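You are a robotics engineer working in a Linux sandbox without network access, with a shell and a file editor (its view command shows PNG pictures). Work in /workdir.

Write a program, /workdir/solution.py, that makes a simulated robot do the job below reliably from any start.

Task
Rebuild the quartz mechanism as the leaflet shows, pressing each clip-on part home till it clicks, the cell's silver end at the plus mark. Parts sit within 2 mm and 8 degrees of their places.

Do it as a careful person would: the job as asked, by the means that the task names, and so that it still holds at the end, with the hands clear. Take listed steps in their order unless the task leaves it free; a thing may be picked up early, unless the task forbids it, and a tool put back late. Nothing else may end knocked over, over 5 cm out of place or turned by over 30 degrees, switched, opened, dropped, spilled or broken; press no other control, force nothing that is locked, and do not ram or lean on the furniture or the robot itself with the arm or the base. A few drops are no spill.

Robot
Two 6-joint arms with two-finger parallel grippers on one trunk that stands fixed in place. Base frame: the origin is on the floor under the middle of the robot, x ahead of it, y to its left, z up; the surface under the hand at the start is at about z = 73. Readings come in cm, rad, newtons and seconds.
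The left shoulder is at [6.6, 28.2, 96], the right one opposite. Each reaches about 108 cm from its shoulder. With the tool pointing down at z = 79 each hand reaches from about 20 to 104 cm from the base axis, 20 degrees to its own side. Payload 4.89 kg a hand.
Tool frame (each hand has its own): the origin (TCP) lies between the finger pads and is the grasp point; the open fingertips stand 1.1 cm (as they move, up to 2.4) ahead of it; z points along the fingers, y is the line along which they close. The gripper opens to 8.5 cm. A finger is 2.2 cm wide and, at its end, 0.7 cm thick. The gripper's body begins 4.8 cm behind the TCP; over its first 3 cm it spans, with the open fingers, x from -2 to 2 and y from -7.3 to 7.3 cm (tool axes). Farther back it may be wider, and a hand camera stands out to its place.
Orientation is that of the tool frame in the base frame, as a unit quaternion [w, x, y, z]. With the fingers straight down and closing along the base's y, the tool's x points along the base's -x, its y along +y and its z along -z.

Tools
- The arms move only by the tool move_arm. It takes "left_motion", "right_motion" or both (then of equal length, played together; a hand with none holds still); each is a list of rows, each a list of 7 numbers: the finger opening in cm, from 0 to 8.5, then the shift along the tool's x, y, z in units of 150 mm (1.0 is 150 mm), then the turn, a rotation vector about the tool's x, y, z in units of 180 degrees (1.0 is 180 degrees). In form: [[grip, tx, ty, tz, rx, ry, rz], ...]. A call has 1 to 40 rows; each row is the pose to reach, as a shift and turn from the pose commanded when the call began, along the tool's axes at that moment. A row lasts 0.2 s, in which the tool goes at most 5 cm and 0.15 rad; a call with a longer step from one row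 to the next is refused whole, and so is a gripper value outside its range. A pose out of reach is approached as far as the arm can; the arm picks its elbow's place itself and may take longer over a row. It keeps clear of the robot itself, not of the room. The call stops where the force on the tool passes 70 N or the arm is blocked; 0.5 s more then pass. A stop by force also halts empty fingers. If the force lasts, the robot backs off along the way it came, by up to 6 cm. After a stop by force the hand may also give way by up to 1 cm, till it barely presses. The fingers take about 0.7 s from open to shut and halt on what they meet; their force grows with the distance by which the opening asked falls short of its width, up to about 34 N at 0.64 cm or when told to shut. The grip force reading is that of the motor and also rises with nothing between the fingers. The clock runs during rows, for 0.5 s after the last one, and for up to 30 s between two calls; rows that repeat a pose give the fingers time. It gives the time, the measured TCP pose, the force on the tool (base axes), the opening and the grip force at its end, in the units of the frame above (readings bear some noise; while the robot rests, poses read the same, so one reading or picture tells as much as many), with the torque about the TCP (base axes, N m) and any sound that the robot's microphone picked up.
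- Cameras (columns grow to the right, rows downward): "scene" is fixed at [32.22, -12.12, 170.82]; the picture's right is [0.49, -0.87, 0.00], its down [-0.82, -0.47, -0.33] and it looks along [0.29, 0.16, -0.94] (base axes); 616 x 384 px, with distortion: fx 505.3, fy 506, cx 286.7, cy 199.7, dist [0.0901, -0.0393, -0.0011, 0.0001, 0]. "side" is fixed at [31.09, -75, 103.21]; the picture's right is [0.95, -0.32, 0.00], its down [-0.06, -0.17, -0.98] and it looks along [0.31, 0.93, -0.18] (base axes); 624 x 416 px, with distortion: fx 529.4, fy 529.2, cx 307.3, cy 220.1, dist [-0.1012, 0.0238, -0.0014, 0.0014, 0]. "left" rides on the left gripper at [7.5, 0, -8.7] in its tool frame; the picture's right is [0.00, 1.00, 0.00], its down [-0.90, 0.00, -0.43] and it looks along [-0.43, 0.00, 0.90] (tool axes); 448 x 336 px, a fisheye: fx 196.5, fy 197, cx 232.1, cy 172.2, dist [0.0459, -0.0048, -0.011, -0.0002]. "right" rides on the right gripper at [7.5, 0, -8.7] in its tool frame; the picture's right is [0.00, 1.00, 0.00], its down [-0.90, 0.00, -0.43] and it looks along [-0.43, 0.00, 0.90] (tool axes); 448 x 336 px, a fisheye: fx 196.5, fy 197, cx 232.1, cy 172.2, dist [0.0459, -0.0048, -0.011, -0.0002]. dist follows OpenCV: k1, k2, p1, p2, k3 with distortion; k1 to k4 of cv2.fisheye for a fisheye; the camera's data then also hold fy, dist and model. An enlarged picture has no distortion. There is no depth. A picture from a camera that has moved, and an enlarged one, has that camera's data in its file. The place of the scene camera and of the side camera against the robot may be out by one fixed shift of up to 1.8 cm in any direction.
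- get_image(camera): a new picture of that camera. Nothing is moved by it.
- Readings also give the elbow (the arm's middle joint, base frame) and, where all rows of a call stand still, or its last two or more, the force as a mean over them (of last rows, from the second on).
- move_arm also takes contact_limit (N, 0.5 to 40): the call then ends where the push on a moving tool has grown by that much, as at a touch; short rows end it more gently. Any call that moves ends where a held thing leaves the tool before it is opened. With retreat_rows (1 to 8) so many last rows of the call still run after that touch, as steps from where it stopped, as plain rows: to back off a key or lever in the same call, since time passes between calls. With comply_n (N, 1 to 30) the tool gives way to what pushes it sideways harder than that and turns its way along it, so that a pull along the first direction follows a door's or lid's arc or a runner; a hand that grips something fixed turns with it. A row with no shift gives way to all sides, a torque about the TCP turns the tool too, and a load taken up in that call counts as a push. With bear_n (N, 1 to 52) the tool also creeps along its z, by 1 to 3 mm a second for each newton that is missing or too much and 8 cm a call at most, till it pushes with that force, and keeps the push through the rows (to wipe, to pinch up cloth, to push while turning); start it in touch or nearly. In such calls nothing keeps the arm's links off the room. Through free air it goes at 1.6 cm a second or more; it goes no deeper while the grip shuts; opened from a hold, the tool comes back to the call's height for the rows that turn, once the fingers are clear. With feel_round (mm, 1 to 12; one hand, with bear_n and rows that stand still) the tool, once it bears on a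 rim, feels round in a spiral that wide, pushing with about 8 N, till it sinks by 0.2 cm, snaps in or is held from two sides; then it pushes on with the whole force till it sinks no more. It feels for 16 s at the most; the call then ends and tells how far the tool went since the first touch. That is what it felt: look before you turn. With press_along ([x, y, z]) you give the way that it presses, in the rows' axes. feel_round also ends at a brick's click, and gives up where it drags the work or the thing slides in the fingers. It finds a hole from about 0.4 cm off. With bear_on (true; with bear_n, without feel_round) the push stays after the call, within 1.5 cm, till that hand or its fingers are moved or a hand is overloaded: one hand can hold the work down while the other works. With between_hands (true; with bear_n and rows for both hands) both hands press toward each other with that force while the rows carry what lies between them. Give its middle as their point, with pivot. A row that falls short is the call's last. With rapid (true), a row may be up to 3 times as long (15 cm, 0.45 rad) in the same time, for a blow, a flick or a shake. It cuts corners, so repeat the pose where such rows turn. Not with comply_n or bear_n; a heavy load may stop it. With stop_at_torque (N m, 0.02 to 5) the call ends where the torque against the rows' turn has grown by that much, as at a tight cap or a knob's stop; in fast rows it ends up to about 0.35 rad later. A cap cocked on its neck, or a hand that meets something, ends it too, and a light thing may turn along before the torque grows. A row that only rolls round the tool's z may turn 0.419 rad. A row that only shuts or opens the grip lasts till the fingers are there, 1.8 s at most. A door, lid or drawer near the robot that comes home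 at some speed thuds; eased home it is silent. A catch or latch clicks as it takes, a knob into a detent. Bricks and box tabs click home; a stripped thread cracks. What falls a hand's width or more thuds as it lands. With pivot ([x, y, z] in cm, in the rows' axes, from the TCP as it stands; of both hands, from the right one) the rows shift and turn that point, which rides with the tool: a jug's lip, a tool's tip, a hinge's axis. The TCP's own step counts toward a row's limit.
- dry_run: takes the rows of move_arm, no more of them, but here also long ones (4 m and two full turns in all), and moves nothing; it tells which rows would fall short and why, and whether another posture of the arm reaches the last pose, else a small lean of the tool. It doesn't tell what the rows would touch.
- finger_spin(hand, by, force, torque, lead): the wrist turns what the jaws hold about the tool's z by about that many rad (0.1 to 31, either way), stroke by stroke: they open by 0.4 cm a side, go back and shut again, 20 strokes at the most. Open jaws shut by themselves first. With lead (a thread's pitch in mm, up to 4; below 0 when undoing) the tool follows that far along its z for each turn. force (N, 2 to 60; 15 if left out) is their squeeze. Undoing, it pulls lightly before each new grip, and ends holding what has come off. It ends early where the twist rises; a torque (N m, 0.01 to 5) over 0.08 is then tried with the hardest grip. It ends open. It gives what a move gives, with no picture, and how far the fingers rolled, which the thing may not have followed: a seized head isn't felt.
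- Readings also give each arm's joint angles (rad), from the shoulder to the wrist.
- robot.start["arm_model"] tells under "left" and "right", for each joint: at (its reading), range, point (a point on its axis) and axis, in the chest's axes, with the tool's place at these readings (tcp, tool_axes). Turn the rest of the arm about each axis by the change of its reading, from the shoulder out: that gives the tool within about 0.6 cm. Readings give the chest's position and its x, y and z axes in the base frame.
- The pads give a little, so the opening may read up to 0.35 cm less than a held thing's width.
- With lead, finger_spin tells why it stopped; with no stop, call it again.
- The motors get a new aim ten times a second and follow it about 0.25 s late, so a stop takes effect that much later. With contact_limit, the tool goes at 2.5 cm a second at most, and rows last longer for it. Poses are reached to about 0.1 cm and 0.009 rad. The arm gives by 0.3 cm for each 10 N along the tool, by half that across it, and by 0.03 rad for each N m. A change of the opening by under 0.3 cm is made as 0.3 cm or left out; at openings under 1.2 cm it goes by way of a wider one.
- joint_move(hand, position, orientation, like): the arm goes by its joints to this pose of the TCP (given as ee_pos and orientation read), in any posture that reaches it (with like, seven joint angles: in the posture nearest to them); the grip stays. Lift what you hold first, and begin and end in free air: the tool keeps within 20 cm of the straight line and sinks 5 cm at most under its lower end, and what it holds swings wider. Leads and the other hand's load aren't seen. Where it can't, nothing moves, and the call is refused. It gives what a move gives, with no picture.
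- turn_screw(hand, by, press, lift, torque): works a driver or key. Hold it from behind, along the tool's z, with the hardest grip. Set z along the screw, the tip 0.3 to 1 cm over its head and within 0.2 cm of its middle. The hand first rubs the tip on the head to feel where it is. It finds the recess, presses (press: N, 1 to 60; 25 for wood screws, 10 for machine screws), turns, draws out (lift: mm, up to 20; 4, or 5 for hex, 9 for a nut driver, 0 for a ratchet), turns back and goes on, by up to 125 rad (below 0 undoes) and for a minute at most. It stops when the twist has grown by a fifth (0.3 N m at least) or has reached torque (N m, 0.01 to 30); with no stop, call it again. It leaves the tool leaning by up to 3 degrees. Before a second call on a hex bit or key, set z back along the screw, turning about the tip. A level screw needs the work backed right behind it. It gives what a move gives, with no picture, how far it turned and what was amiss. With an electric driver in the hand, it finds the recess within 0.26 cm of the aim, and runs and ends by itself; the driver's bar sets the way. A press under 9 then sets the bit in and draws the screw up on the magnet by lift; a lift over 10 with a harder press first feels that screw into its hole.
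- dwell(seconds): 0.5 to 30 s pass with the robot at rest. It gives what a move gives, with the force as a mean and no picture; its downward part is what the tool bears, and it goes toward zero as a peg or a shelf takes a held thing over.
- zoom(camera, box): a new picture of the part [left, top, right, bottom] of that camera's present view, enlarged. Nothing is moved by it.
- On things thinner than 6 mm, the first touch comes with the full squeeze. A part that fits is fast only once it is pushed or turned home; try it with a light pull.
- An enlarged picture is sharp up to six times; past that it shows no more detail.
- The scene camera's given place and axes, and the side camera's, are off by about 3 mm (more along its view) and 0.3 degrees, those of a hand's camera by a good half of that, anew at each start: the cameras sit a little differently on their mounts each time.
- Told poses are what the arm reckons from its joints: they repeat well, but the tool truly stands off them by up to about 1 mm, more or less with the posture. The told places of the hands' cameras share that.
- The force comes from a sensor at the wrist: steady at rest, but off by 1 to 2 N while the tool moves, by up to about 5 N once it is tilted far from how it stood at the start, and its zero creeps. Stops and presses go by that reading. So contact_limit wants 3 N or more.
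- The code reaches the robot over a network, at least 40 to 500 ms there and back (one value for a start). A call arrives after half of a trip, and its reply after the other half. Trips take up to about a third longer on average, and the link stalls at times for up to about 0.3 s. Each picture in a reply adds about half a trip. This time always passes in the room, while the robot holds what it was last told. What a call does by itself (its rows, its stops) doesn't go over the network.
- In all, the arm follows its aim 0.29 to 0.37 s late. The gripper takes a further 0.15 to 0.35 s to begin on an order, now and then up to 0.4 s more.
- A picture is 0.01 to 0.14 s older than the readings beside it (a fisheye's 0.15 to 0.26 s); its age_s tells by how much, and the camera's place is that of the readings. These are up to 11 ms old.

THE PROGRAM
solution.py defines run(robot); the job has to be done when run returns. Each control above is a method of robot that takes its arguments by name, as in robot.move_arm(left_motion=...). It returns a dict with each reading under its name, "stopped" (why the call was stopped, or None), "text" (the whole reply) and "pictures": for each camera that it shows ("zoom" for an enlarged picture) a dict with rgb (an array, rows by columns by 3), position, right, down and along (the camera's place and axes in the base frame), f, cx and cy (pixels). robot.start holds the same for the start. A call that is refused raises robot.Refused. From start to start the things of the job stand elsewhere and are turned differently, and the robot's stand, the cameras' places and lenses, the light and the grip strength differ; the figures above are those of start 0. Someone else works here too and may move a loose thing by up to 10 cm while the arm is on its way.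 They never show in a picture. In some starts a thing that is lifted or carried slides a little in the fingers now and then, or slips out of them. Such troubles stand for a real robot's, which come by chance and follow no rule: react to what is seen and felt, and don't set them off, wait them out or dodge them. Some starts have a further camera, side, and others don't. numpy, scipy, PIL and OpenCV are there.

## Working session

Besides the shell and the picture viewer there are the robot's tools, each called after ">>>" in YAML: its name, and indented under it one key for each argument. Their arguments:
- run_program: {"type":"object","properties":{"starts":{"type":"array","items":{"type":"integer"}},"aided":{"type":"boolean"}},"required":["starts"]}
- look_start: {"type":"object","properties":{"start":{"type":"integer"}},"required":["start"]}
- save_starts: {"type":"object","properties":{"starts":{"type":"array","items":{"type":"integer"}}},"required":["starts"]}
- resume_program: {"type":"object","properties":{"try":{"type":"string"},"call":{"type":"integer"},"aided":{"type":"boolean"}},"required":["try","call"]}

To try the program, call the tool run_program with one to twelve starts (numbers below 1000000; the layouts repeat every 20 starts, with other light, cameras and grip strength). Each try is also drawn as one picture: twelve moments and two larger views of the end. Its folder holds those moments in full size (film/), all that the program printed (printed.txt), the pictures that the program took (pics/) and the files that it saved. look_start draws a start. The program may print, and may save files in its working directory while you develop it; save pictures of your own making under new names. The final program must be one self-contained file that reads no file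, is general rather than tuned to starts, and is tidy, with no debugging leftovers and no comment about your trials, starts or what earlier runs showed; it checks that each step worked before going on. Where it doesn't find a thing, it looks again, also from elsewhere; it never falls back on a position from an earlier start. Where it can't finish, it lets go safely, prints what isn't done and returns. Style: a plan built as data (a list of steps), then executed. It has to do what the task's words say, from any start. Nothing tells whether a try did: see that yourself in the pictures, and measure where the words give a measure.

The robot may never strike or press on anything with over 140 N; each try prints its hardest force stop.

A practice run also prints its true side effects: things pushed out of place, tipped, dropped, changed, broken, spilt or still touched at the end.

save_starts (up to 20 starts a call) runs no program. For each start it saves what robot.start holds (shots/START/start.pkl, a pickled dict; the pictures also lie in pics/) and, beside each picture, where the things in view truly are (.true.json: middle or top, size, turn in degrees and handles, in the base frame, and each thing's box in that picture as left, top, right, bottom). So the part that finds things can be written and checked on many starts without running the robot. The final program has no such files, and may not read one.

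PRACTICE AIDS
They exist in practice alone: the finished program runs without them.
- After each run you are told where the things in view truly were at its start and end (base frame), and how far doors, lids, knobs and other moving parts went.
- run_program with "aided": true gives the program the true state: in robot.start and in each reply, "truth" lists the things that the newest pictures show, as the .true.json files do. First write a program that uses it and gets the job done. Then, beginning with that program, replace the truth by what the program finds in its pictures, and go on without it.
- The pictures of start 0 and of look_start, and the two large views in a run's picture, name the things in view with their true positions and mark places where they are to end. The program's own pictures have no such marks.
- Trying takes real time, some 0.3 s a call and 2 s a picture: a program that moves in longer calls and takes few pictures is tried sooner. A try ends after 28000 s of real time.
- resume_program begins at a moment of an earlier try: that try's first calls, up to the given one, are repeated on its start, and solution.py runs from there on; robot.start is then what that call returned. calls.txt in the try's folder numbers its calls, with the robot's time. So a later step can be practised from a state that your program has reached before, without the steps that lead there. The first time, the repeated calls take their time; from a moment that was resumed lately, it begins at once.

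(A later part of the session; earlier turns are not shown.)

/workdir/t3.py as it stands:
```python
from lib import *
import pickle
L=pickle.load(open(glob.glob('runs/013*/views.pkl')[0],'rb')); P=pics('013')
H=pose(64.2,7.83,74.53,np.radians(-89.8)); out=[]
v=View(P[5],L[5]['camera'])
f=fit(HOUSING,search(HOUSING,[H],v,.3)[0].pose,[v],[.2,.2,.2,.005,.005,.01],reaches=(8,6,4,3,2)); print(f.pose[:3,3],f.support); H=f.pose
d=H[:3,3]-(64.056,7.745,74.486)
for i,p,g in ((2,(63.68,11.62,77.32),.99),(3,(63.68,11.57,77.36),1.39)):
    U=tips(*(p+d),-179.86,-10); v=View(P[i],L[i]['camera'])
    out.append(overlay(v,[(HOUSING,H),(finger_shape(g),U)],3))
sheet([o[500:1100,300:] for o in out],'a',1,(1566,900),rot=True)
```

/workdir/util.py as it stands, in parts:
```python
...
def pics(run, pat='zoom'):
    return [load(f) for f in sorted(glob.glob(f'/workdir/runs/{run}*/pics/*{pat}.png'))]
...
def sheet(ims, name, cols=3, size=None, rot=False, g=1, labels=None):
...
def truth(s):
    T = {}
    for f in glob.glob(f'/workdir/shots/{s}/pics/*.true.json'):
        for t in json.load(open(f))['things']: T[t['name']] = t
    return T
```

```bash
cd /workdir && cat src/d_hand.py src/e_parts.py dev/trace.py dev/t2.py dev/t3.py lib.py util.py show.py
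```

```text
# ---------------------------------------------------------------- one arm and its camera

class Trouble(Exception):
    """A step that did not work out."""


def camera_pose(picture):
    axes = np.column_stack([picture["right"], picture["down"], picture["along"]])
    return twist(picture["position"], Rotation.from_matrix(axes).as_rotvec())


class Hand:
    """Poses are those of the upright hand frame: `at` as measured, `aim` as commanded."""

    def __init__(self, robot, side):
        self.robot, self.side, self.grip, self.sounds = robot, side, 8.5, []
        self.read(robot.start)
        self.aim = self.at
        self.lens = robot.start["pictures"][side]
        self.mount = inv(self.at) @ camera_pose(self.lens)
        self.pivot = np.array(robot.start["arm_model"][side]["point"][0][:2])

    def read(self, reply):
        w, x, y, z = reply[self.side + "_orientation"]
        self.at = twist(reply[self.side + "_ee_pos"], Rotation.from_quat([x, y, z, w]).as_rotvec()) @ UPRIGHT
        self.gap = max(reply[self.side + "_finger_gap"], 0.0)
        self.force = np.array(reply.get(self.side + "_mean force", reply[self.side + "_contact_force"]))

    def rows(self, poses):
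        steps = [untwist(UPRIGHT @ inv(self.aim) @ T @ UPRIGHT) for T in poses]
        return [[float(v) for v in (self.grip, *step[:3] / 15, *step[3:] / np.pi)] for step in steps]

    def send(self, poses, **options):
        """One call through these poses. Tells whether it was stopped."""
        reply = self.robot.move_arm(**{self.side + "_motion": self.rows(poses)}, **options)
        self.read(reply)
        self.sounds += [line for line in reply["text"].lower().splitlines() if "click" in line]
        astray = norm(self.at[:3, 3] - poses[-1][:3, 3]) > 0.6
        self.aim = self.at if reply["stopped"] or astray or "bear_n" in options else poses[-1]
        return bool(reply["stopped"])

    def twist_of(self, T):
        """The wrist's turn at a pose, from the middle of its range."""
        way = T[:2, 3] - self.pivot
        pan = np.arctan2(way[1], way[0]) - np.sign(-self.pivot[1]) * np.arcsin(min(13.8 / norm(way), 1))
        return wrap(yaw_of(T) - pan - np.pi)

    def line(self, start, end, step=4.5):
        """Poses along a straight line; the wrist turns through the middle of its range."""
        turn = wrap(yaw_of(end) - yaw_of(start))
        turn += 2 * np.pi * np.round((self.twist_of(end) - self.twist_of(start) - turn) / (2 * np.pi))
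        shift = end[:3, 3] - start[:3, 3]
        lean = untwist(inv(start) @ pose(yaw=-turn) @ end)[3:]
        count = int(np.ceil(max(norm(shift) / step, (abs(turn) + norm(lean)) / 0.145, 1)))
        poses = []
        for share in np.arange(1, count + 1) / count:
            T = pose(yaw=share * turn) @ start @ twist(turn=share * lean)
            T[:3, 3] = start[:3, 3] + share * shift
            poses.append(T)
        return poses

    def go(self, *stations, grip=None, step=4.5, rest=0):
        """Through free air by way of these poses."""
        self.grip = self.grip if grip is None else grip
        poses = [self.aim]
        for T in stations:
            poses += self.line(poses[-1], T, step)
        poses = poses[1:] + poses[-1:] * rest
        while poses:
            turned = [norm(untwist(inv(self.aim) @ T)[3:]) > 2.8 for T in poses[:40]] + [True]
            batch, poses = poses[:turned.index(True)], poses[turned.index(True):]
            if self.send(batch) or norm(self.at[:3, 3] - batch[-1][:3, 3]) > 0.6:
                raise Trouble(f"the {self.side} arm did not get through")

    def settle(self, T, within=0.025, tries=6):
        """The joints stick, so rock the hand into place and correct by the readings."""
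        for _ in range(tries):
            miss = T[:3, 3] - self.at[:3, 3]
            if norm(miss[:2]) <= within and abs(miss[2]) <= 2 * within:
                return
            lag = np.clip(self.aim[:3, 3] - self.at[:3, 3], -0.06, 0.06)
            goal = twist(lag / 2) @ T
            self.send([twist(np.array([0.07, 0.07, 0.05]) * swing) @ goal
                       for swing in (1.5, -1.5, 1, -1, 0.6, -0.6, 0.3, -0.3, 0)])

    def lower(self, depth, limit=4.0):
        """Down by depth, or till it touches. Tells whether it did."""
        return self.send(self.line(self.aim, pose(z=-depth) @ self.aim, 0.4), contact_limit=limit)

    def rise(self, height, step=2.0, rest=0):
        self.go(pose(z=height) @ self.aim, step=step, rest=rest)

    def fingers(self, grip):
        self.grip = grip
        self.send([self.aim] * 2)

    def pixels(self, points):
        """Where points in the base frame lie in the whole fisheye picture."""
        seen, k = carry(inv(self.at @ self.mount), points), self.lens["dist"]
        off = norm(seen[..., :2], axis=-1, keepdims=True) + 1e-9
        angle = np.arctan2(off, seen[..., 2:])
        bent = angle * np.polyval([*k[::-1], 1], angle ** 2)
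        return seen[..., :2] / off * bent * (self.lens["f"], self.lens["fy"]) + (self.lens["cx"], self.lens["cy"])

    def look(self, point, radius):
        """An enlarged picture of what lies within radius of the point."""
        size = np.array(self.lens["rgb"].shape[1::-1])
        distance = norm(np.asarray(point) - (self.at @ self.mount)[:3, 3])
        half = np.clip(self.lens["f"] * np.arctan(radius / distance), 30, 110)
        middle = np.clip(self.pixels(point), half, size - half)
        reply = self.robot.zoom(camera=self.side, box=[float(v) for v in (*middle - half, *middle + half)])
        return View(reply["pictures"]["zoom"], self.at @ self.mount, [(finger_shape(self.gap), self.at)])

    def calibrate(self):
        """Finds the camera's true place on its mount from the pads it sees. Tells whether it did."""
        view = self.look(carry(self.at, (0, 0, -0.8)), 2.3)
        view.shades = []
        pads = [pad_lines(self.gap, side) for side in (-1, 1)]
        start = search(pads[0] + pads[1], [self.at], view, 0.8, slack=3)[0].pose
        start = fit(pads[0] + pads[1], start, [view], [0.5] * 3 + [0] * 3, reaches=(14, 10, 8, 6, 4, 3)).pose
        fits = [fit(pad, start, [view], [0.5] * 3 + [0] * 3, reaches=(4, 3, 2, 2)) for pad in pads]
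        shifts = [(inv(self.at) @ found.pose)[:3, 3] for found in fits]
        if min(found.support for found in fits) < 0.45 or norm(shifts[0] - shifts[1]) > 0.2:
            return False
        self.mount = twist(-np.mean(shifts, axis=0)) @ self.mount
        return True
# ---------------------------------------------------------------- how each part is held and seated

def tips(x, y, z, heading, pitch=0.0):
    """A place for the point between the fingertips; heading is the camera's side, in degrees."""
    return pose(x, y, z, np.radians(heading)) @ twist(turn=(0, np.radians(pitch), 0))


def hand_at(fingertips, gap):
    return fingertips @ pose(z=tip_depth(gap))


# seat: its place in the housing. grip: the fingertips in its own frame. width: between the pads.
# entry: how far over its seat it first meets its pins or slot. period: the turn after which it
# looks the same (0: any). push: where shut fingers press it home, if it clips on.
Part = namedtuple("Part", "seat grip width entry period push")
WHOLE, HALF = 2 * np.pi, np.pi


def gear(name, heading, teeth):
    x, y, z = ARBORS[name]
    entry = (3.4 if name == "green gear" else 1.8) - z
    return Part(pose(x, y, z), tips(0, 0, 1.4 - z, heading), 0.56, entry, WHOLE / teeth if teeth else 0, None)


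PARTS = {
    "stator plate": Part(pose(-3.9, -1.475), tips(0, 0.6, 0.07, -90, -10), 0.96, 0.81, WHOLE,
                         tips(0, 0.1, 0.145, -90)),
    "rotor": gear("rotor", -50, 0),
    "copper coil": Part(pose(-3.9, -1.475, 0.145), tips(0, 0.6, 0.72, -90), 1.0, 0.67, HALF,
                        tips(-0.1, 0, 1.248, -90)),
    "circuit card": Part(pose(-0.7, 0.661), tips(1.95, 0, 1.4, 180), 0.166, 0.485, WHOLE,
                         tips(0, 0.4, 1.85, 180)),
    "white gear": gear("white gear", -128, 40),
    "yellow gear": gear("yellow gear", -52, 46),
    "blue gear": gear("blue gear", -58, 43),
    "green gear": gear("green gear", -160, 25),
    "red gear": gear("red gear", -60, 49),
    "bridge plate": Part(pose(*BRIDGE_MIDDLE, 1.935), tips(0.63, 0.6, 0.05, 173.9), 3.39, 0.43, WHOLE,
                         tips(0.4, -0.2, 0.296, -90)),
    "silver contact": Part(pose(-2.692, 3.351), tips(0, 0.3, 1.36, -90), 0.128, 0.485, HALF,
                           tips(-0.33, 0, 1.8, -90)),
    "gold contact": Part(pose(2.692, 3.351), tips(0, 0.3, 1.36, -90), 0.128, 0.485, HALF,
                         tips(0.33, 0, 1.8, -90)),
    "smoky cover": Part(pose(0, -1.8, RIM), tips(0, 0, 1.1, 0), 5.88, 0.71, WHOLE, tips(0, 0, 2.2, -90)),
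    "hanger plate": Part(pose(0, 5.397), tips(0, 0.8, -0.15, -90), 3.0, 0.6, WHOLE, tips(0, 1.05, 0.135, -90)),
    "setting wheel": Part(pose(2.9, -0.337, 2.62), tips(0, 0, 0.4, -90), 1.5, 0.78, 0, tips(0, 0, 1.13, -90)),
    "red cell": Part(pose(0, 3.351, 0.49), tips(0, 0, 0.4, 0), 1.44, 1.0, WHOLE, tips(0, 0, 1.44, -90)),
}

# ======== development wrapper
import time as _time, pickle as _pickle
from PIL import Image as _Image
_LOG = []
class Traced:
    def __init__(s, robot):
        s._r = robot; s.start = robot.start; s.Refused = robot.Refused; s.n = 0; s.last = robot.start
    def __getattr__(s, name):
        f = getattr(s._r, name)
        def call(**kw):
            rep = f(**kw); s.n += 1; s.last = rep
            side = 'left' if 'left_motion' in kw or kw.get('camera') == 'left' or kw.get('hand') == 'left' else 'right'
            if name == 'move_arm':
                rows = kw.get(side + '_motion'); opt = {k: v for k, v in kw.items() if 'motion' not in k}
                extra = [l[:l.find(';')] if l.startswith('stopped') else l for l in rep['text'].splitlines() if not l.startswith(('left', 'right', 'clock', 'chest')) and l.strip()]
                print(f" c{s.n} t{rep['clock']:.0f} {side[0]} n{len(rows)} g{rows[-1][0]:.2f} {opt or ''} -> {rep[side+'_ee_pos']} gap {rep[side+'_finger_gap']} gf {rep[side+'_gripper_force']} F {rep.get(side+'_mean force', rep[side+'_contact_force'])}", ' | '.join(extra)[:260])
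            return rep
        return call
_fit0, _search0, _count = fit, search, [0]
def _overlay(v, items, shades=(), scale=2):
    im = cv2.resize((255 * (v.rgb / 255.) ** 0.7).astype(np.uint8), None, fx=scale, fy=scale, interpolation=cv2.INTER_CUBIC)
    for k, (shape, T) in enumerate(items):
        E = v.outline(shape, T, shades, 3)
        if not len(E): continue
        uv = np.round((v.trace(E, T)[0] + .5) * scale - .5).astype(int); im[uv[:, 1], uv[:, 0]] = [(0, 255, 0), (255, 0, 255)][k % 2]; im[uv[:, 1], uv[:, 0] + 1] = [(0, 255, 0), (255, 0, 255)][k % 2]
    return im[::-1, ::-1]
def _name(shape):
    return 'housing' if shape is HOUSING else next((k for k, v in SHAPES.items() if v is shape), 'other')
def fit(shape, T, views, play, shades=(), **kw):
    out = _fit0(shape, T, views, play, shades, **kw); _count[0] += 1
    ref = kw.get('prior', T); ref = T if ref is None else ref; F = kw.get('frame', ref); F = ref if F is None else F
    d = untwist(inv(F) @ out.pose @ inv(ref) @ F); dp = F[:3, :3].T @ (out.pose[:3, 3] - ref[:3, 3])
    print(f"   fit{_count[0]} {_name(shape)} pic{[getattr(v,'n','?') for v in views]} sup {out.support:.2f} at {out.pose[:3,3].round(3)} yaw {np.degrees(yaw_of(out.pose)):.2f} d {dp.round(3)} r {np.degrees(d[3:]).round(1)}")
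    _Image.fromarray(_overlay(views[-1], [(shape, out.pose)], shades)).save(f'fit{_count[0]:03d}.jpg', quality=88)
    return out
_look0, _views = Hand.look, [0]
def _look(self, *a, **k):
    v = _look0(self, *a, **k); v.n = self.robot.n
    _LOG.append(dict(n=v.n, side=self.side, at=self.at, gap=self.gap, camera=v.camera, f=v.f, c=v.centre))
    _pickle.dump(_LOG, open('views.pkl', 'wb'))
    return v
Hand.look = _look
np.set_printoptions(suppress=True)
import sys as _sys, atexit as _atexit
_sys.stdout = open('log.txt', 'w', buffering=1)
ORDER = ["stator plate", "rotor", "copper coil", "circuit card", "white gear", "yellow gear", "blue gear", "green gear", "red gear", "bridge plate", "silver contact", "gold contact", "smoky cover", "hanger plate", "setting wheel", "red cell"]
START0 = {"stator plate": (68.27, -15.96, 74.86, -89), "copper coil": (61.69, -6.66, 74.86, -89), "hanger plate": (67.04, -21.77, 74.86, -89), "bridge plate": (67.67, -8.36, 74.86, -89),
  "circuit card": (61.79, -11.85, 74, -89), "gold contact": (61.87, -17.47, 74, -89), "silver contact": (61.84, -21.78, 74, -89), "rotor": (56.8, 2.9, 73, 0), "white gear": (57.9, -.3, 73, 0), "yellow gear": (67, 23.9, 73, 0),
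  "blue gear": (55.5, 31.6, 74.87, 0), "red gear": (58.9, 21.1, 74.87, 0), "green gear": (51.9, 24.6, 74.87, 0), "smoky cover": (50.6, 6.2, 73, -99), "setting wheel": (81.7, -17.5, 73, 0), "red cell": (42, 6, 73, -36)}
TRAVEL = 84.0
def above(T, z=TRAVEL):
    return pose(z=max(z - T[2, 3], 0)) @ T
def travel(h, T, **kw):
    h.go(above(h.aim), above(T), T, **kw)
def phases(name, T):
    p = PARTS[name].period
    return [T @ pose(yaw=k * p / 5) for k in range(5)] if 0 < p < 1 else [T]
RADIUS = {n: max(norm(cloud(s, np.eye(4))[:, :2], axis=1)) for n, s in SHAPES.items()}
def level(T): return pose(*T[:3, 3], yaw_of(T))
def do_part(robot, h, name, H, where, placed):
    part, shape = PARTS[name], SHAPES[name]; T = where[name]; print('=====', name, robot.n)
    round_ = part.period < 1
    opening = min(part.width + 1.0, 8.5)
    obst = np.vstack([cloud(SHAPES[n], P) for n, P in where.items() if n != name] + [cloud(HOUSING + [box(-7.2, 7.2, -5.35, 5.35, -1.47, -.9), box(-5.6, 5.6, -5.35, 5.35, -1.47, 0)], H)])
    def grasp(T):
        if round_:
            c = [pose(*T[:3, 3], a) @ part.grip for a in np.radians(np.arange(0, 360, 10))]
        else: c = [level(T) @ part.grip] + ([level(T) @ part.grip @ pose(yaw=np.pi)] if name == 'red cell' and 0 else [])
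        return max((hand_at(g, part.width) for g in c), key=lambda G: min(clearance(obst, G, part.width, opening), .6) - .1 * abs(wrap(yaw_of(G) - np.pi)))
    G = grasp(T)
    travel(h, pose(z=3.0) @ G, grip=max(opening, 3), rest=3)
    v = h.look(T[:3, 3] + (0, 0, .6), RADIUS[name] + 1.2)
    thin = name in ('circuit card', 'gold contact', 'silver contact')
    play = [.3, .3, .03 if thin or name == 'rotor' else .1, .1 if name == 'circuit card' else .002, .1 if 'contact' in name else .002, .1]
    f = fit(shape, search(shape, phases(name, T), v, .5)[0].pose, [v], play)
    T = f.pose; G0 = G; G = grasp(T) if not round_ else twist(T[:3, 3] - where[name][:3, 3]) @ G
    if thin: G = twist(carry(T, (0, 0, 1.6)) - carry(level(T), (0, 0, 1.6))) @ G
    h.go(pose(z=1.2) @ G, grip=opening); h.settle(pose(z=1.2) @ G, .04)
    touched = h.lower(1.2, 3); print('grasp miss', touched, (inv(G) @ h.at)[:3, 3].round(3))
    h.fingers(0)
    held = inv(h.at) @ (pose(*T[:3, 3], yaw_of(T)) if not thin else inv(twist(G[:3, 3] - h.at[:3, 3])) @ G @ inv(hand_at(part.grip, part.width)))
    h.rise(2.5, rest=3)
    def inhand(held, v):
        P = h.at @ held
        P = search(shape, phases(name, P), v, .25)[0].pose if round_ else P
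        f = fit(shape, P, [v], [.1, .05, .03, .003, .02, .01 if not round_ else .05], frame=pose(*P[:3, 3], yaw_of(h.at)))
        out = inv(h.at) @ f.pose; print('in hand', out[:3, 3].round(3)); return out
    held = inhand(held, h.look((h.at @ held)[:3, 3] + (0, 0, .6), RADIUS[name] + 1.2))
    def target(H, held):
        if round_:
            R = H @ part.seat @ pose(yaw=yaw_of(part.grip)) @ inv(held @ pose(yaw=-yaw_of(held)))
            return R
        return H @ part.seat @ inv(held)
    shades = [(SHAPES[n], H @ PARTS[n].seat) for n in placed]
    hover = max(part.entry + .5, 2.6 if name in ('stator plate', 'rotor') else 0, 3.2 if name == 'smoky cover' else 0)
    travel(h, pose(z=hover) @ target(H, held), rest=3)
    vs = [h.look(H[:3, 3], 7.5), h.look((h.at @ held)[:3, 3] + (0, 0, .2), RADIUS[name] + 1.6)]
    held = inhand(held, vs[1])
    Hh = fit(HOUSING, H, vs, [.1, .1, .1, .002, .002, .003], shades + [(shape, h.at @ held)], reaches=(8, 6, 4, 3, 2, 2)).pose
    Hh = pose(*Hh[:3, 3], yaw_of(Hh)); S = target(Hh, held)
    up = part.entry + .25
    if hover - up > .5: h.settle(pose(z=hover) @ S); h.lower(hover - up, 3)
    h.go(pose(z=up) @ S); h.settle(pose(z=up) @ S)
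    def rel(): return (inv(Hh @ part.seat) @ h.at @ held)[:3, 3].round(3)
    for k in range(4):
        touched = h.lower(up + .2, 3); print('lowered', touched, rel())
        if rel()[2] < part.entry - .25: break
        h.go(pose(z=up) @ S); h.settle(pose(z=up) @ S @ pose(*[(0, 0), (.05, 0), (-.05, 0), (0, .05)][k]))
    if part.push is not None and name != 'stator plate':
        for F in (8, 14):
            h.send([h.aim] * 5, bear_n=F); print('bear', F, rel(), h.sounds)
            if h.sounds: break
    h.fingers(part.width + .45); h.rise(2.5, rest=2)
    if part.push is not None and not h.sounds:
        P = Hh @ part.seat @ hand_at(part.push, 0)
        h.go(above(h.aim, P[2, 3] + 3), pose(z=3) @ P, grip=0); h.go(pose(z=1) @ P); h.settle(pose(z=1) @ P, .04)
        h.lower(1.3, 3); print('touch', (inv(P) @ h.at)[:3, 3].round(3))
        for F in (6, 10, 15, 20, 27, 35):
            h.send([h.aim] * 5, bear_n=F); print('press', F, (inv(P) @ h.at)[:3, 3].round(3), h.sounds)
            if h.sounds: break
        h.rise(3)
    h.sounds = []
    h.go(h.aim, grip=5, rest=3)
    v = h.look((Hh @ part.seat)[:3, 3], RADIUS[name] + 1.6)
    P = Hh @ part.seat
    f = fit(shape, search(shape, phases(name, P), v, .15, shades)[0].pose, [v], [.1, .1, .05, .01, .01, .05], shades + [(HOUSING, Hh)]); print('SEATED', name, untwist(inv(P) @ f.pose).round(3))
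    where[name] = P; placed.append(name)
def run(robot):
    robot = Traced(robot)
    H = pose(63.988, 7.76, 74.46, -np.pi / 2)
    where = {n: pose(*v[:3], np.radians(v[3])) for n, v in START0.items()}
    hands = {s: Hand(robot, s) for s in ('right', 'left')}
    park = {s: pose(42, h.pivot[1], 103, np.pi) for s, h in hands.items()}
    for s, h in hands.items():
        h.go(pose(50, h.at[1, 3], 98, np.pi), grip=2.0, rest=3); print(h.calibrate()); h.go(park[s])
    placed, cur = ORDER[:FIRST], None
    for n in placed: where[n] = H @ PARTS[n].seat
    for name in ORDER[FIRST:LAST]:
        s = 'left' if where[name][1, 3] > 12 else 'right'
        if cur and cur != s: hands[cur].go(above(hands[cur].aim, 90), park[cur])
        cur = s
        do_part(robot, hands[s], name, H, where, placed)
    hands[cur].go(above(hands[cur].aim, 90), park[cur])
FIRST, LAST = 0, 5
def run(robot):
    st = _pickle.load(open('/workdir/shots/0/start.pkl', 'rb')); now = robot.start
    class R: start = st
    hands = {s: Hand(R, s) for s in ('right', 'left')}
    robot = Traced(robot)
    for h in hands.values(): h.robot = robot; h.read(now); h.aim = h.at
    h, l = hands['right'], hands['left']; h.grip = 0; l.grip = 8.5
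    h.mount = twist((-0.031, 0.103, -0.029)) @ h.mount; l.mount = twist((0.005, 0.22, -0.315)) @ l.mount
    H = pose(64.056, 7.745, 74.486, np.radians(-89.86)); S = H @ PARTS['stator plate'].seat
    l.go(H @ pose(-15, -3, 20, np.pi), H @ pose(-13.5, -3, 7, np.pi) @ twist(turn=(0, .75, 0)), rest=3)
    see = lambda: l.look(carry(S, (0, 0, .3)), 3.2)
    see(); h.lower(.45, 3); see(); h.lower(.8, 3); see(); h.fingers(1.41); see(); h.rise(.6); see(); h.rise(2); see()
"""offline access to the program's modules"""
import glob as _g
for _f in ['/workdir/src/head.py']+sorted(_g.glob('/workdir/src/?_*.py')): exec(compile(open(_f).read(),_f,'exec'))
from util import *
def camT(c):
    T=np.eye(4); T[:3,:3]=Rotation.from_matrix(np.column_stack([c['right'],c['down'],c['along']])).as_matrix(); T[:3,3]=c['position']; return T
def overlay(v,items,scale=2,g=0.6,shades=()):
    im=cv2.resize(gam(v.rgb,g),None,fx=scale,fy=scale,interpolation=cv2.INTER_CUBIC)
    for k,(shape,T) in enumerate(items):
        E=v.outline(shape,T,shades,2.5)
        if not len(E): continue
        uv=np.round((v.trace(E,T)[0]+.5)*scale-.5).astype(int); im[uv[:,1],uv[:,0]]=[(0,255,0),(255,0,255),(0,255,255)][k%3]
    return im
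import glob, json, numpy as np, cv2
from PIL import Image
def load(f):
    c = json.load(open(f[:-4] + '.json'))
    c = {k: (np.array(v) if isinstance(v, list) else v) for k, v in c.items()}
    c['rgb'] = np.array(Image.open(f).convert('RGB')); c['file'] = f
    return c
def pics(run, pat='zoom'):
    return [load(f) for f in sorted(glob.glob(f'/workdir/runs/{run}*/pics/*{pat}.png'))]
def gam(im, g=0.6):
    return (255 * (im / 255.) ** g).astype(np.uint8)
def sheet(ims, name, cols=3, size=None, rot=False, g=1, labels=None):
    out = []
    size = size or (ims[0].shape[1], ims[0].shape[0])
    if np.isscalar(size): size = (size, size)
    for i, im in enumerate(ims):
        if im.dtype != np.uint8: im = np.clip(im, 0, 255).astype(np.uint8)
        if im.ndim == 2: im = np.dstack([im] * 3)
        if rot: im = im[::-1, ::-1]
        im = cv2.resize(gam(im, g), size, interpolation=cv2.INTER_CUBIC if size[0] > im.shape[1] else cv2.INTER_AREA).copy()
        cv2.putText(im, str(labels[i] if labels else i), (4, 16), 0, 0.55, (0, 255, 255), 2)
        out.append(im)
    while len(out) % cols: out.append(np.zeros_like(out[0]))
    Image.fromarray(np.vstack([np.hstack(out[i:i + cols]) for i in range(0, len(out), cols)])).save(f'/workdir/v/{name}.png')
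def truth(s):
    T = {}
    for f in glob.glob(f'/workdir/shots/{s}/pics/*.true.json'):
        for t in json.load(open(f))['things']: T[t['name']] = t
    return T
import sys,glob
from util import *
run=sys.argv[1]; ids=[int(a) for a in sys.argv[2:]]
d=sorted(glob.glob(f'/workdir/runs/{run}*'))[0]
ims=[np.array(Image.open(f'{d}/fit{i:03d}.jpg')) for i in ids]
n=len(ims); cols=n if n<=3 else 2 if n==4 else 3 if n<=9 else 4
sheet(ims,'a',cols,{1:896,2:700,3:560,4:450}[cols],labels=ids)
```

View /workdir/start0/pics/000_scene.png

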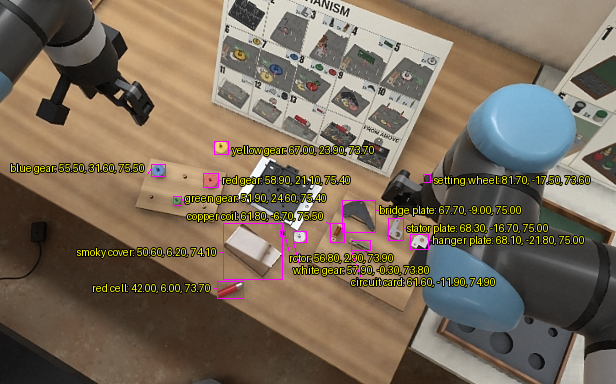

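```bash
cd /workdir && ls runs runs/013* runs/011* && cat runs/013*/log.txt && cat runs/011*/log.txt | tail -40 && python3 -c "
from util import *
import json
for k,t in truth(0).items(): print(k, {a:b for a,b in t.items() if a not in ('name',)})
"
```

```text
runs:
002_start0
003_start0
004_start0
005_start0
006_start0
007_start0
008_start0
009_start0
010_start0
011_start0
012_start0
013_start0

runs/011_start0:
calls.txt
film
film.png
fit001.jpg
fit002.jpg
fit003.jpg
fit004.jpg
fit005.jpg
fit006.jpg
fit007.jpg
fit008.jpg
fit009.jpg
fit010.jpg
log.txt
pics
printed.txt
solution.py
views.pkl

runs/013_start0:
calls.txt
film
film.png
log.txt
pics
printed.txt
solution.py
views.pkl
 c1 t47 l n20 g8.50  -> [61.03, 21.23, 81.48] gap 8.53 gf 0.0 F [-1.6, 0.32, 1.09] 
 c3 t49 r n2 g0.00 {'contact_limit': 3} -> [63.65, 11.63, 77.61] gap 0.99 gf 33.8 F [0.4, 0.5, 1.1] 
 c5 t52 r n2 g0.00 {'contact_limit': 3} -> [63.68, 11.62, 77.32] gap 0.99 gf 34.0 F [0.8, 0.1, 0.3] stopped in row 2 (right hand): the force on the tool changed by as much as was asked
 c7 t54 r n2 g1.41  -> [63.68, 11.57, 77.36] gap 1.39 gf 0.1 F [0.66, -0.86, 0.94] 
 c9 t56 r n1 g1.41  -> [63.66, 11.61, 77.98] gap 1.36 gf 0.0 F [0.7, 0.7, 0.2] 
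 c11 t58 r n1 g1.41  -> [63.64, 11.6, 80.02] gap 1.36 gf 0.1 F [1.0, -0.2, -0.4] 
===== stator plate 6
 c7 t15 r n15 g3.00  -> [69.36, -15.96, 80.35] gap 2.99 gf 0.1 F [0.94, 0.66, 0.3] 
   fit7 stator plate pic[8] sup 0.78 at [ 68.329 -15.988  74.858] yaw -88.76 d [-0.008  0.001 -0.002] r [-0.   0.   0.2]
 c9 t18 r n1 g1.96  -> [69.35, -15.95, 78.59] gap 2.01 gf 0.1 F [0.8, 0.5, 0.2] 
 c10 t20 r n4 g1.96 {'contact_limit': 3} -> [69.38, -15.97, 77.37] gap 2.01 gf 0.1 F [1.0, 0.5, 0.7] 
grasp miss False [-0.02   0.005  0.005]
 c11 t22 r n2 g0.00  -> [69.39, -15.97, 77.39] gap 0.99 gf 34.2 F [0.18, 0.59, 0.42] 
 c12 t24 r n5 g0.00  -> [69.41, -15.96, 79.87] gap 0.99 gf 33.9 F [0.53, 0.55, 0.25] 
   fit8 stator plate pic[13] sup 0.78 at [ 68.333 -15.971  77.341] yaw -88.52 d [ 0.016 -0.007  0.003] r [-0.   0.1  0.2]
in hand [ 0.627 -0.013 -2.676]
 c14 t28 r n12 g0.00  -> [63.59, 11.64, 79.62] gap 0.99 gf 33.9 F [1.19, 1.3, -0.16] 
   fit9 stator plate pic[16] sup 0.78 at [62.511 11.655 77.103] yaw -89.74 d [-0.003  0.003  0.009] r [-0.   0.2  0.1]
in hand [ 0.626 -0.01  -2.666]
   fit10 housing pic[15, 16] sup 0.80 at [64.056  7.745 74.486] yaw -89.86 d [0.015 0.068 0.026] r [-0.  -0.   0.1]
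 c17 t33 r n9 g0.00  -> [63.68, 11.59, 79.58] gap 0.99 gf 33.9 F [0.3, 0.5, 0.6] 
 c18 t36 r n9 g0.00  -> [63.68, 11.64, 79.6] gap 0.99 gf 34.3 F [0.8, 0.9, 0.1] 
 c19 t38 r n9 g0.00  -> [63.67, 11.64, 79.62] gap 0.99 gf 34.7 F [2.0, 1.2, -0.1] 
 c20 t40 r n4 g0.00 {'contact_limit': 3} -> [63.64, 11.62, 78.07] gap 0.99 gf 33.4 F [0.3, 0.3, 0.2] 
 c21 t42 r n1 g0.00  -> [63.64, 11.62, 78.08] gap 0.99 gf 34.1 F [0.5, 0.3, 0.3] 
 c22 t44 r n4 g0.00 {'contact_limit': 3} -> [63.69, 11.62, 77.36] gap 0.99 gf 33.7 F [1.0, 0.1, 0.7] stopped in row 4 (right hand): the force on the tool changed by as much as was asked
lowered True [0.004 0.04  0.356]
 c23 t46 r n2 g1.41  -> [63.7, 11.59, 77.39] gap 1.39 gf 0.0 F [1.14, -0.49, 0.54] 
 c24 t48 r n4 g1.41  -> [63.69, 11.59, 79.92] gap 1.36 gf 0.1 F [0.98, 0.69, 0.08] 
 c25 t49 r n3 g0.00  -> [62.66, 11.63, 80.16] gap 0.0 gf 27.1 F [-0.3, 0.1, 0.7] 
 c26 t51 r n1 g0.00  -> [62.66, 11.67, 78.11] gap 0.0 gf 27.8 F [0.5, 0.0, 0.8] 
 c27 t53 r n4 g0.00 {'contact_limit': 3} -> [62.68, 11.65, 77.43] gap 0.0 gf 27.8 F [-0.4, 0.0, 1.1] stopped in row 4 (right hand): the force on the tool changed by as much as was asked
touch [-0.009 -0.008  0.349]
 c28 t55 r n5 g0.00 {'bear_n': 6} -> [62.68, 11.65, 77.41] gap 0.0 gf 24.6 F [-1.27, -0.96, 4.81] 
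press 6 [-0.009 -0.008  0.329] []
 c29 t57 r n5 g0.00 {'bear_n': 10} -> [62.68, 11.65, 77.41] gap 0.0 gf 23.7 F [-2.29, -1.83, 8.89] 
press 10 [-0.009 -0.008  0.329] []
 c30 t59 r n5 g0.00 {'bear_n': 15} -> [62.68, 11.65, 77.4] gap 0.0 gf 23.6 F [-3.69, -2.95, 14.04] 
press 15 [-0.009 -0.008  0.319] []
 c31 t61 r n5 g0.00 {'bear_n': 20} -> [62.69, 11.66, 77.39] gap 0.0 gf 23.9 F [-4.92, -3.98, 18.87] 
press 20 [-0.019 -0.018  0.309] []
 c32 t63 r n5 g0.00 {'bear_n': 27} -> [62.69, 11.66, 77.38] gap 0.0 gf 23.9 F [-6.75, -5.47, 25.62] 
press 27 [-0.019 -0.018  0.299] []
 c33 t66 r n5 g0.00 {'bear_n': 35} -> [62.71, 11.69, 77.38] gap 0.0 gf 24.0 F [-8.76, -7.15, 33.49] 
press 35 [-0.039 -0.048  0.299] []
 c34 t67 r n2 g0.00  -> [62.63, 11.63, 78.59] gap 0.0 gf 27.6 F [0.3, -0.1, 0.4] 
stator plate {'centre': [68.3, -16.7, 75.0], 'size': [2.4, 3.8, 0.2], 'yaw': -89.0, 'tilt': 0, 'foot_top_z': [74.9, 75.1], 'box': [57, 177, 67, 190]}
copper coil {'centre': [61.8, -6.7, 75.5], 'size': [1.0, 3.8, 1.2], 'yaw': -89.0, 'tilt': 0, 'foot_top_z': [74.9, 76.1], 'box': [74, 153, 83, 168]}
rotor {'centre': [56.8, 2.9, 73.9], 'size': [0.9, 0.9, 1.9], 'yaw': -164.0, 'tilt': 0, 'foot_top_z': [73.0, 74.9]}
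white gear {'centre': [57.9, -0.3, 73.8], 'size': [2.3, 2.3, 1.6], 'yaw': 29.0, 'tilt': 0, 'foot_top_z': [73.0, 74.6], 'box': [94, 136, 104, 147]}
yellow gear {'centre': [67.0, 23.9, 73.7], 'size': [2.7, 2.7, 1.4], 'yaw': 88.0, 'tilt': 0, 'foot_top_z': [73.0, 74.4], 'box': [196, 171, 208, 182]}
blue gear {'centre': [55.5, 31.6, 75.5], 'size': [2.5, 2.5, 1.1], 'yaw': -72.0, 'tilt': 0, 'foot_top_z': [74.9, 76.0], 'box': [231, 120, 245, 134]}
red gear {'centre': [58.9, 21.1, 75.4], 'size': [2.9, 2.9, 0.9], 'yaw': -72.0, 'tilt': 0, 'foot_top_z': [74.9, 75.8], 'box': [176, 136, 192, 152]}
green gear {'centre': [51.9, 24.6, 75.4], 'size': [1.5, 1.5, 0.9], 'yaw': -72.0, 'tilt': 0, 'foot_top_z': [74.9, 75.8], 'box': [195, 104, 204, 113]}
circuit card {'centre': [61.6, -11.9, 74.9], 'size': [3.8, 0.5, 1.9], 'yaw': -89.0, 'tilt': 5, 'foot_top_z': [74.0, 75.9], 'box': [60, 160, 71, 162]}
bridge plate {'centre': [67.7, -9.0, 75.0], 'size': [7.6, 4.7, 0.3], 'yaw': -89.0, 'tilt': 0, 'foot_top_z': [74.9, 75.2], 'box': [67, 174, 90, 190]}
gold contact {'centre': [61.9, -17.5, 74.9], 'size': [0.2, 1.2, 1.8], 'yaw': -89.0, 'tilt': 5, 'foot_top_z': [74.0, 75.8], 'box': [50, 160, 55, 166]}
silver contact {'centre': [62.0, -21.8, 74.9], 'size': [0.2, 1.2, 1.8], 'yaw': -89.0, 'tilt': 5, 'foot_top_z': [74.0, 75.8], 'box': [42, 160, 46, 166]}
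smoky cover {'centre': [50.6, 6.2, 74.1], 'size': [10.1, 5.9, 2.2], 'yaw': -99.0, 'tilt': 0, 'foot_top_z': [73.0, 75.2], 'box': [89, 86, 141, 129]}
setting wheel {'centre': [81.7, -17.5, 73.6], 'size': [1.5, 1.5, 1.2], 'yaw': 29.0, 'tilt': 0, 'foot_top_z': [73.0, 74.1], 'box': [75, 216, 81, 222]}
hanger plate {'centre': [68.1, -21.8, 75.0], 'size': [3.0, 3.0, 0.2], 'yaw': -89.0, 'tilt': 0, 'foot_top_z': [74.9, 75.0], 'box': [47, 178, 55, 187]}
red cell {'centre': [42.0, 6.0, 73.7], 'size': [5.0, 1.4, 1.4], 'yaw': -36.0, 'tilt': 0, 'foot_top_z': [73.0, 74.4], 'box': [102, 53, 121, 80]}
```

```bash
cd /workdir && ls runs/003*/pics | head -40; ls v | head -80; python3 -c "
from util import *
P=pics('003'); print(len(P))
sheet([p['rgb'] for p in P[:12]],'a',4,440,rot=True)
"
```

```text
000_left.json
000_left.png
000_right.json
000_right.png
000_scene.json
000_scene.png
000_side.json
000_side.png
004_right.json
004_right.png
005_zoom.json
005_zoom.png
007_right.json
007_right.png
008_zoom.json
008_zoom.png
011_right.json
011_right.png
012_zoom.json
012_zoom.png
014_right.json
014_right.png
015_zoom.json
015_zoom.png
018_right.json
018_right.png
019_zoom.json
019_zoom.png
021_right.json
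021_right.png
022_zoom.json
022_zoom.png
025_right.json
025_right.png
026_zoom.json
026_zoom.png
028_right.json
028_right.png
030_zoom.json
030_zoom.png
a.png
b.png
c.png
leaf0.png
leaf12.png
leaf6.png
scenes0.png
scenes12.png
scenes18.png
scenes6.png
15
```

View /workdir/v/a.png

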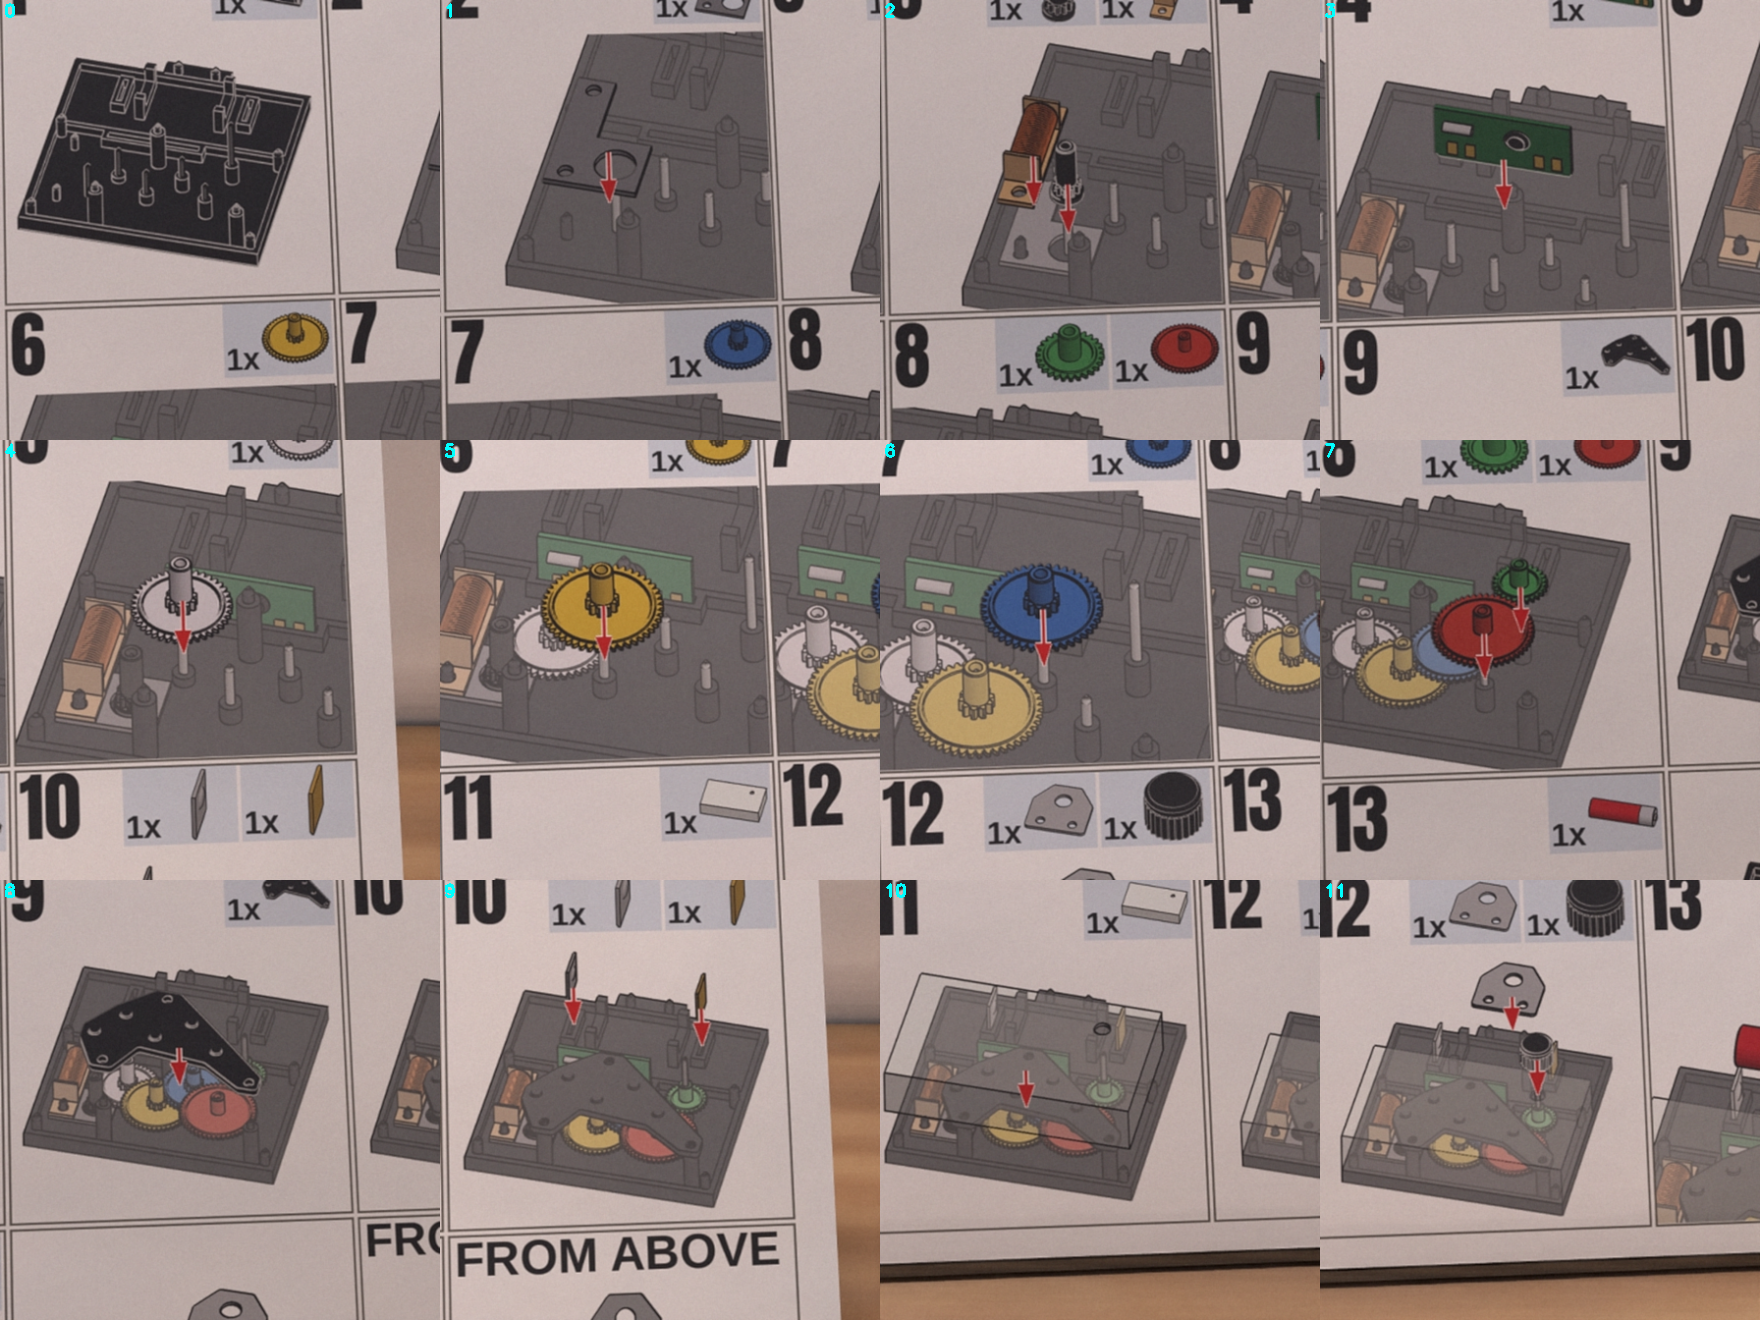

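```bash
cd /workdir && cat runs/013*/calls.txt | cut -c1-150 | tail -22; cat runs/013*/printed.txt | head
```

```text
12 23.8 s move_arm
13 24.2 s zoom
14 28.1 s move_arm
15 28.5 s zoom
16 29.2 s zoom
17 32.6 s move_arm
18 35.5 s move_arm
19 38.5 s move_arm
20 40.4 s move_arm
21 41.8 s move_arm
22 46.9 s move_arm
23 47.4 s zoom
24 49.1 s move_arm
25 49.6 s zoom
26 51.5 s move_arm
27 51.9 s zoom
28 53.9 s move_arm
29 54.3 s zoom
30 55.9 s move_arm
31 56.4 s zoom
32 58.0 s move_arm
33 58.4 s zoom
```

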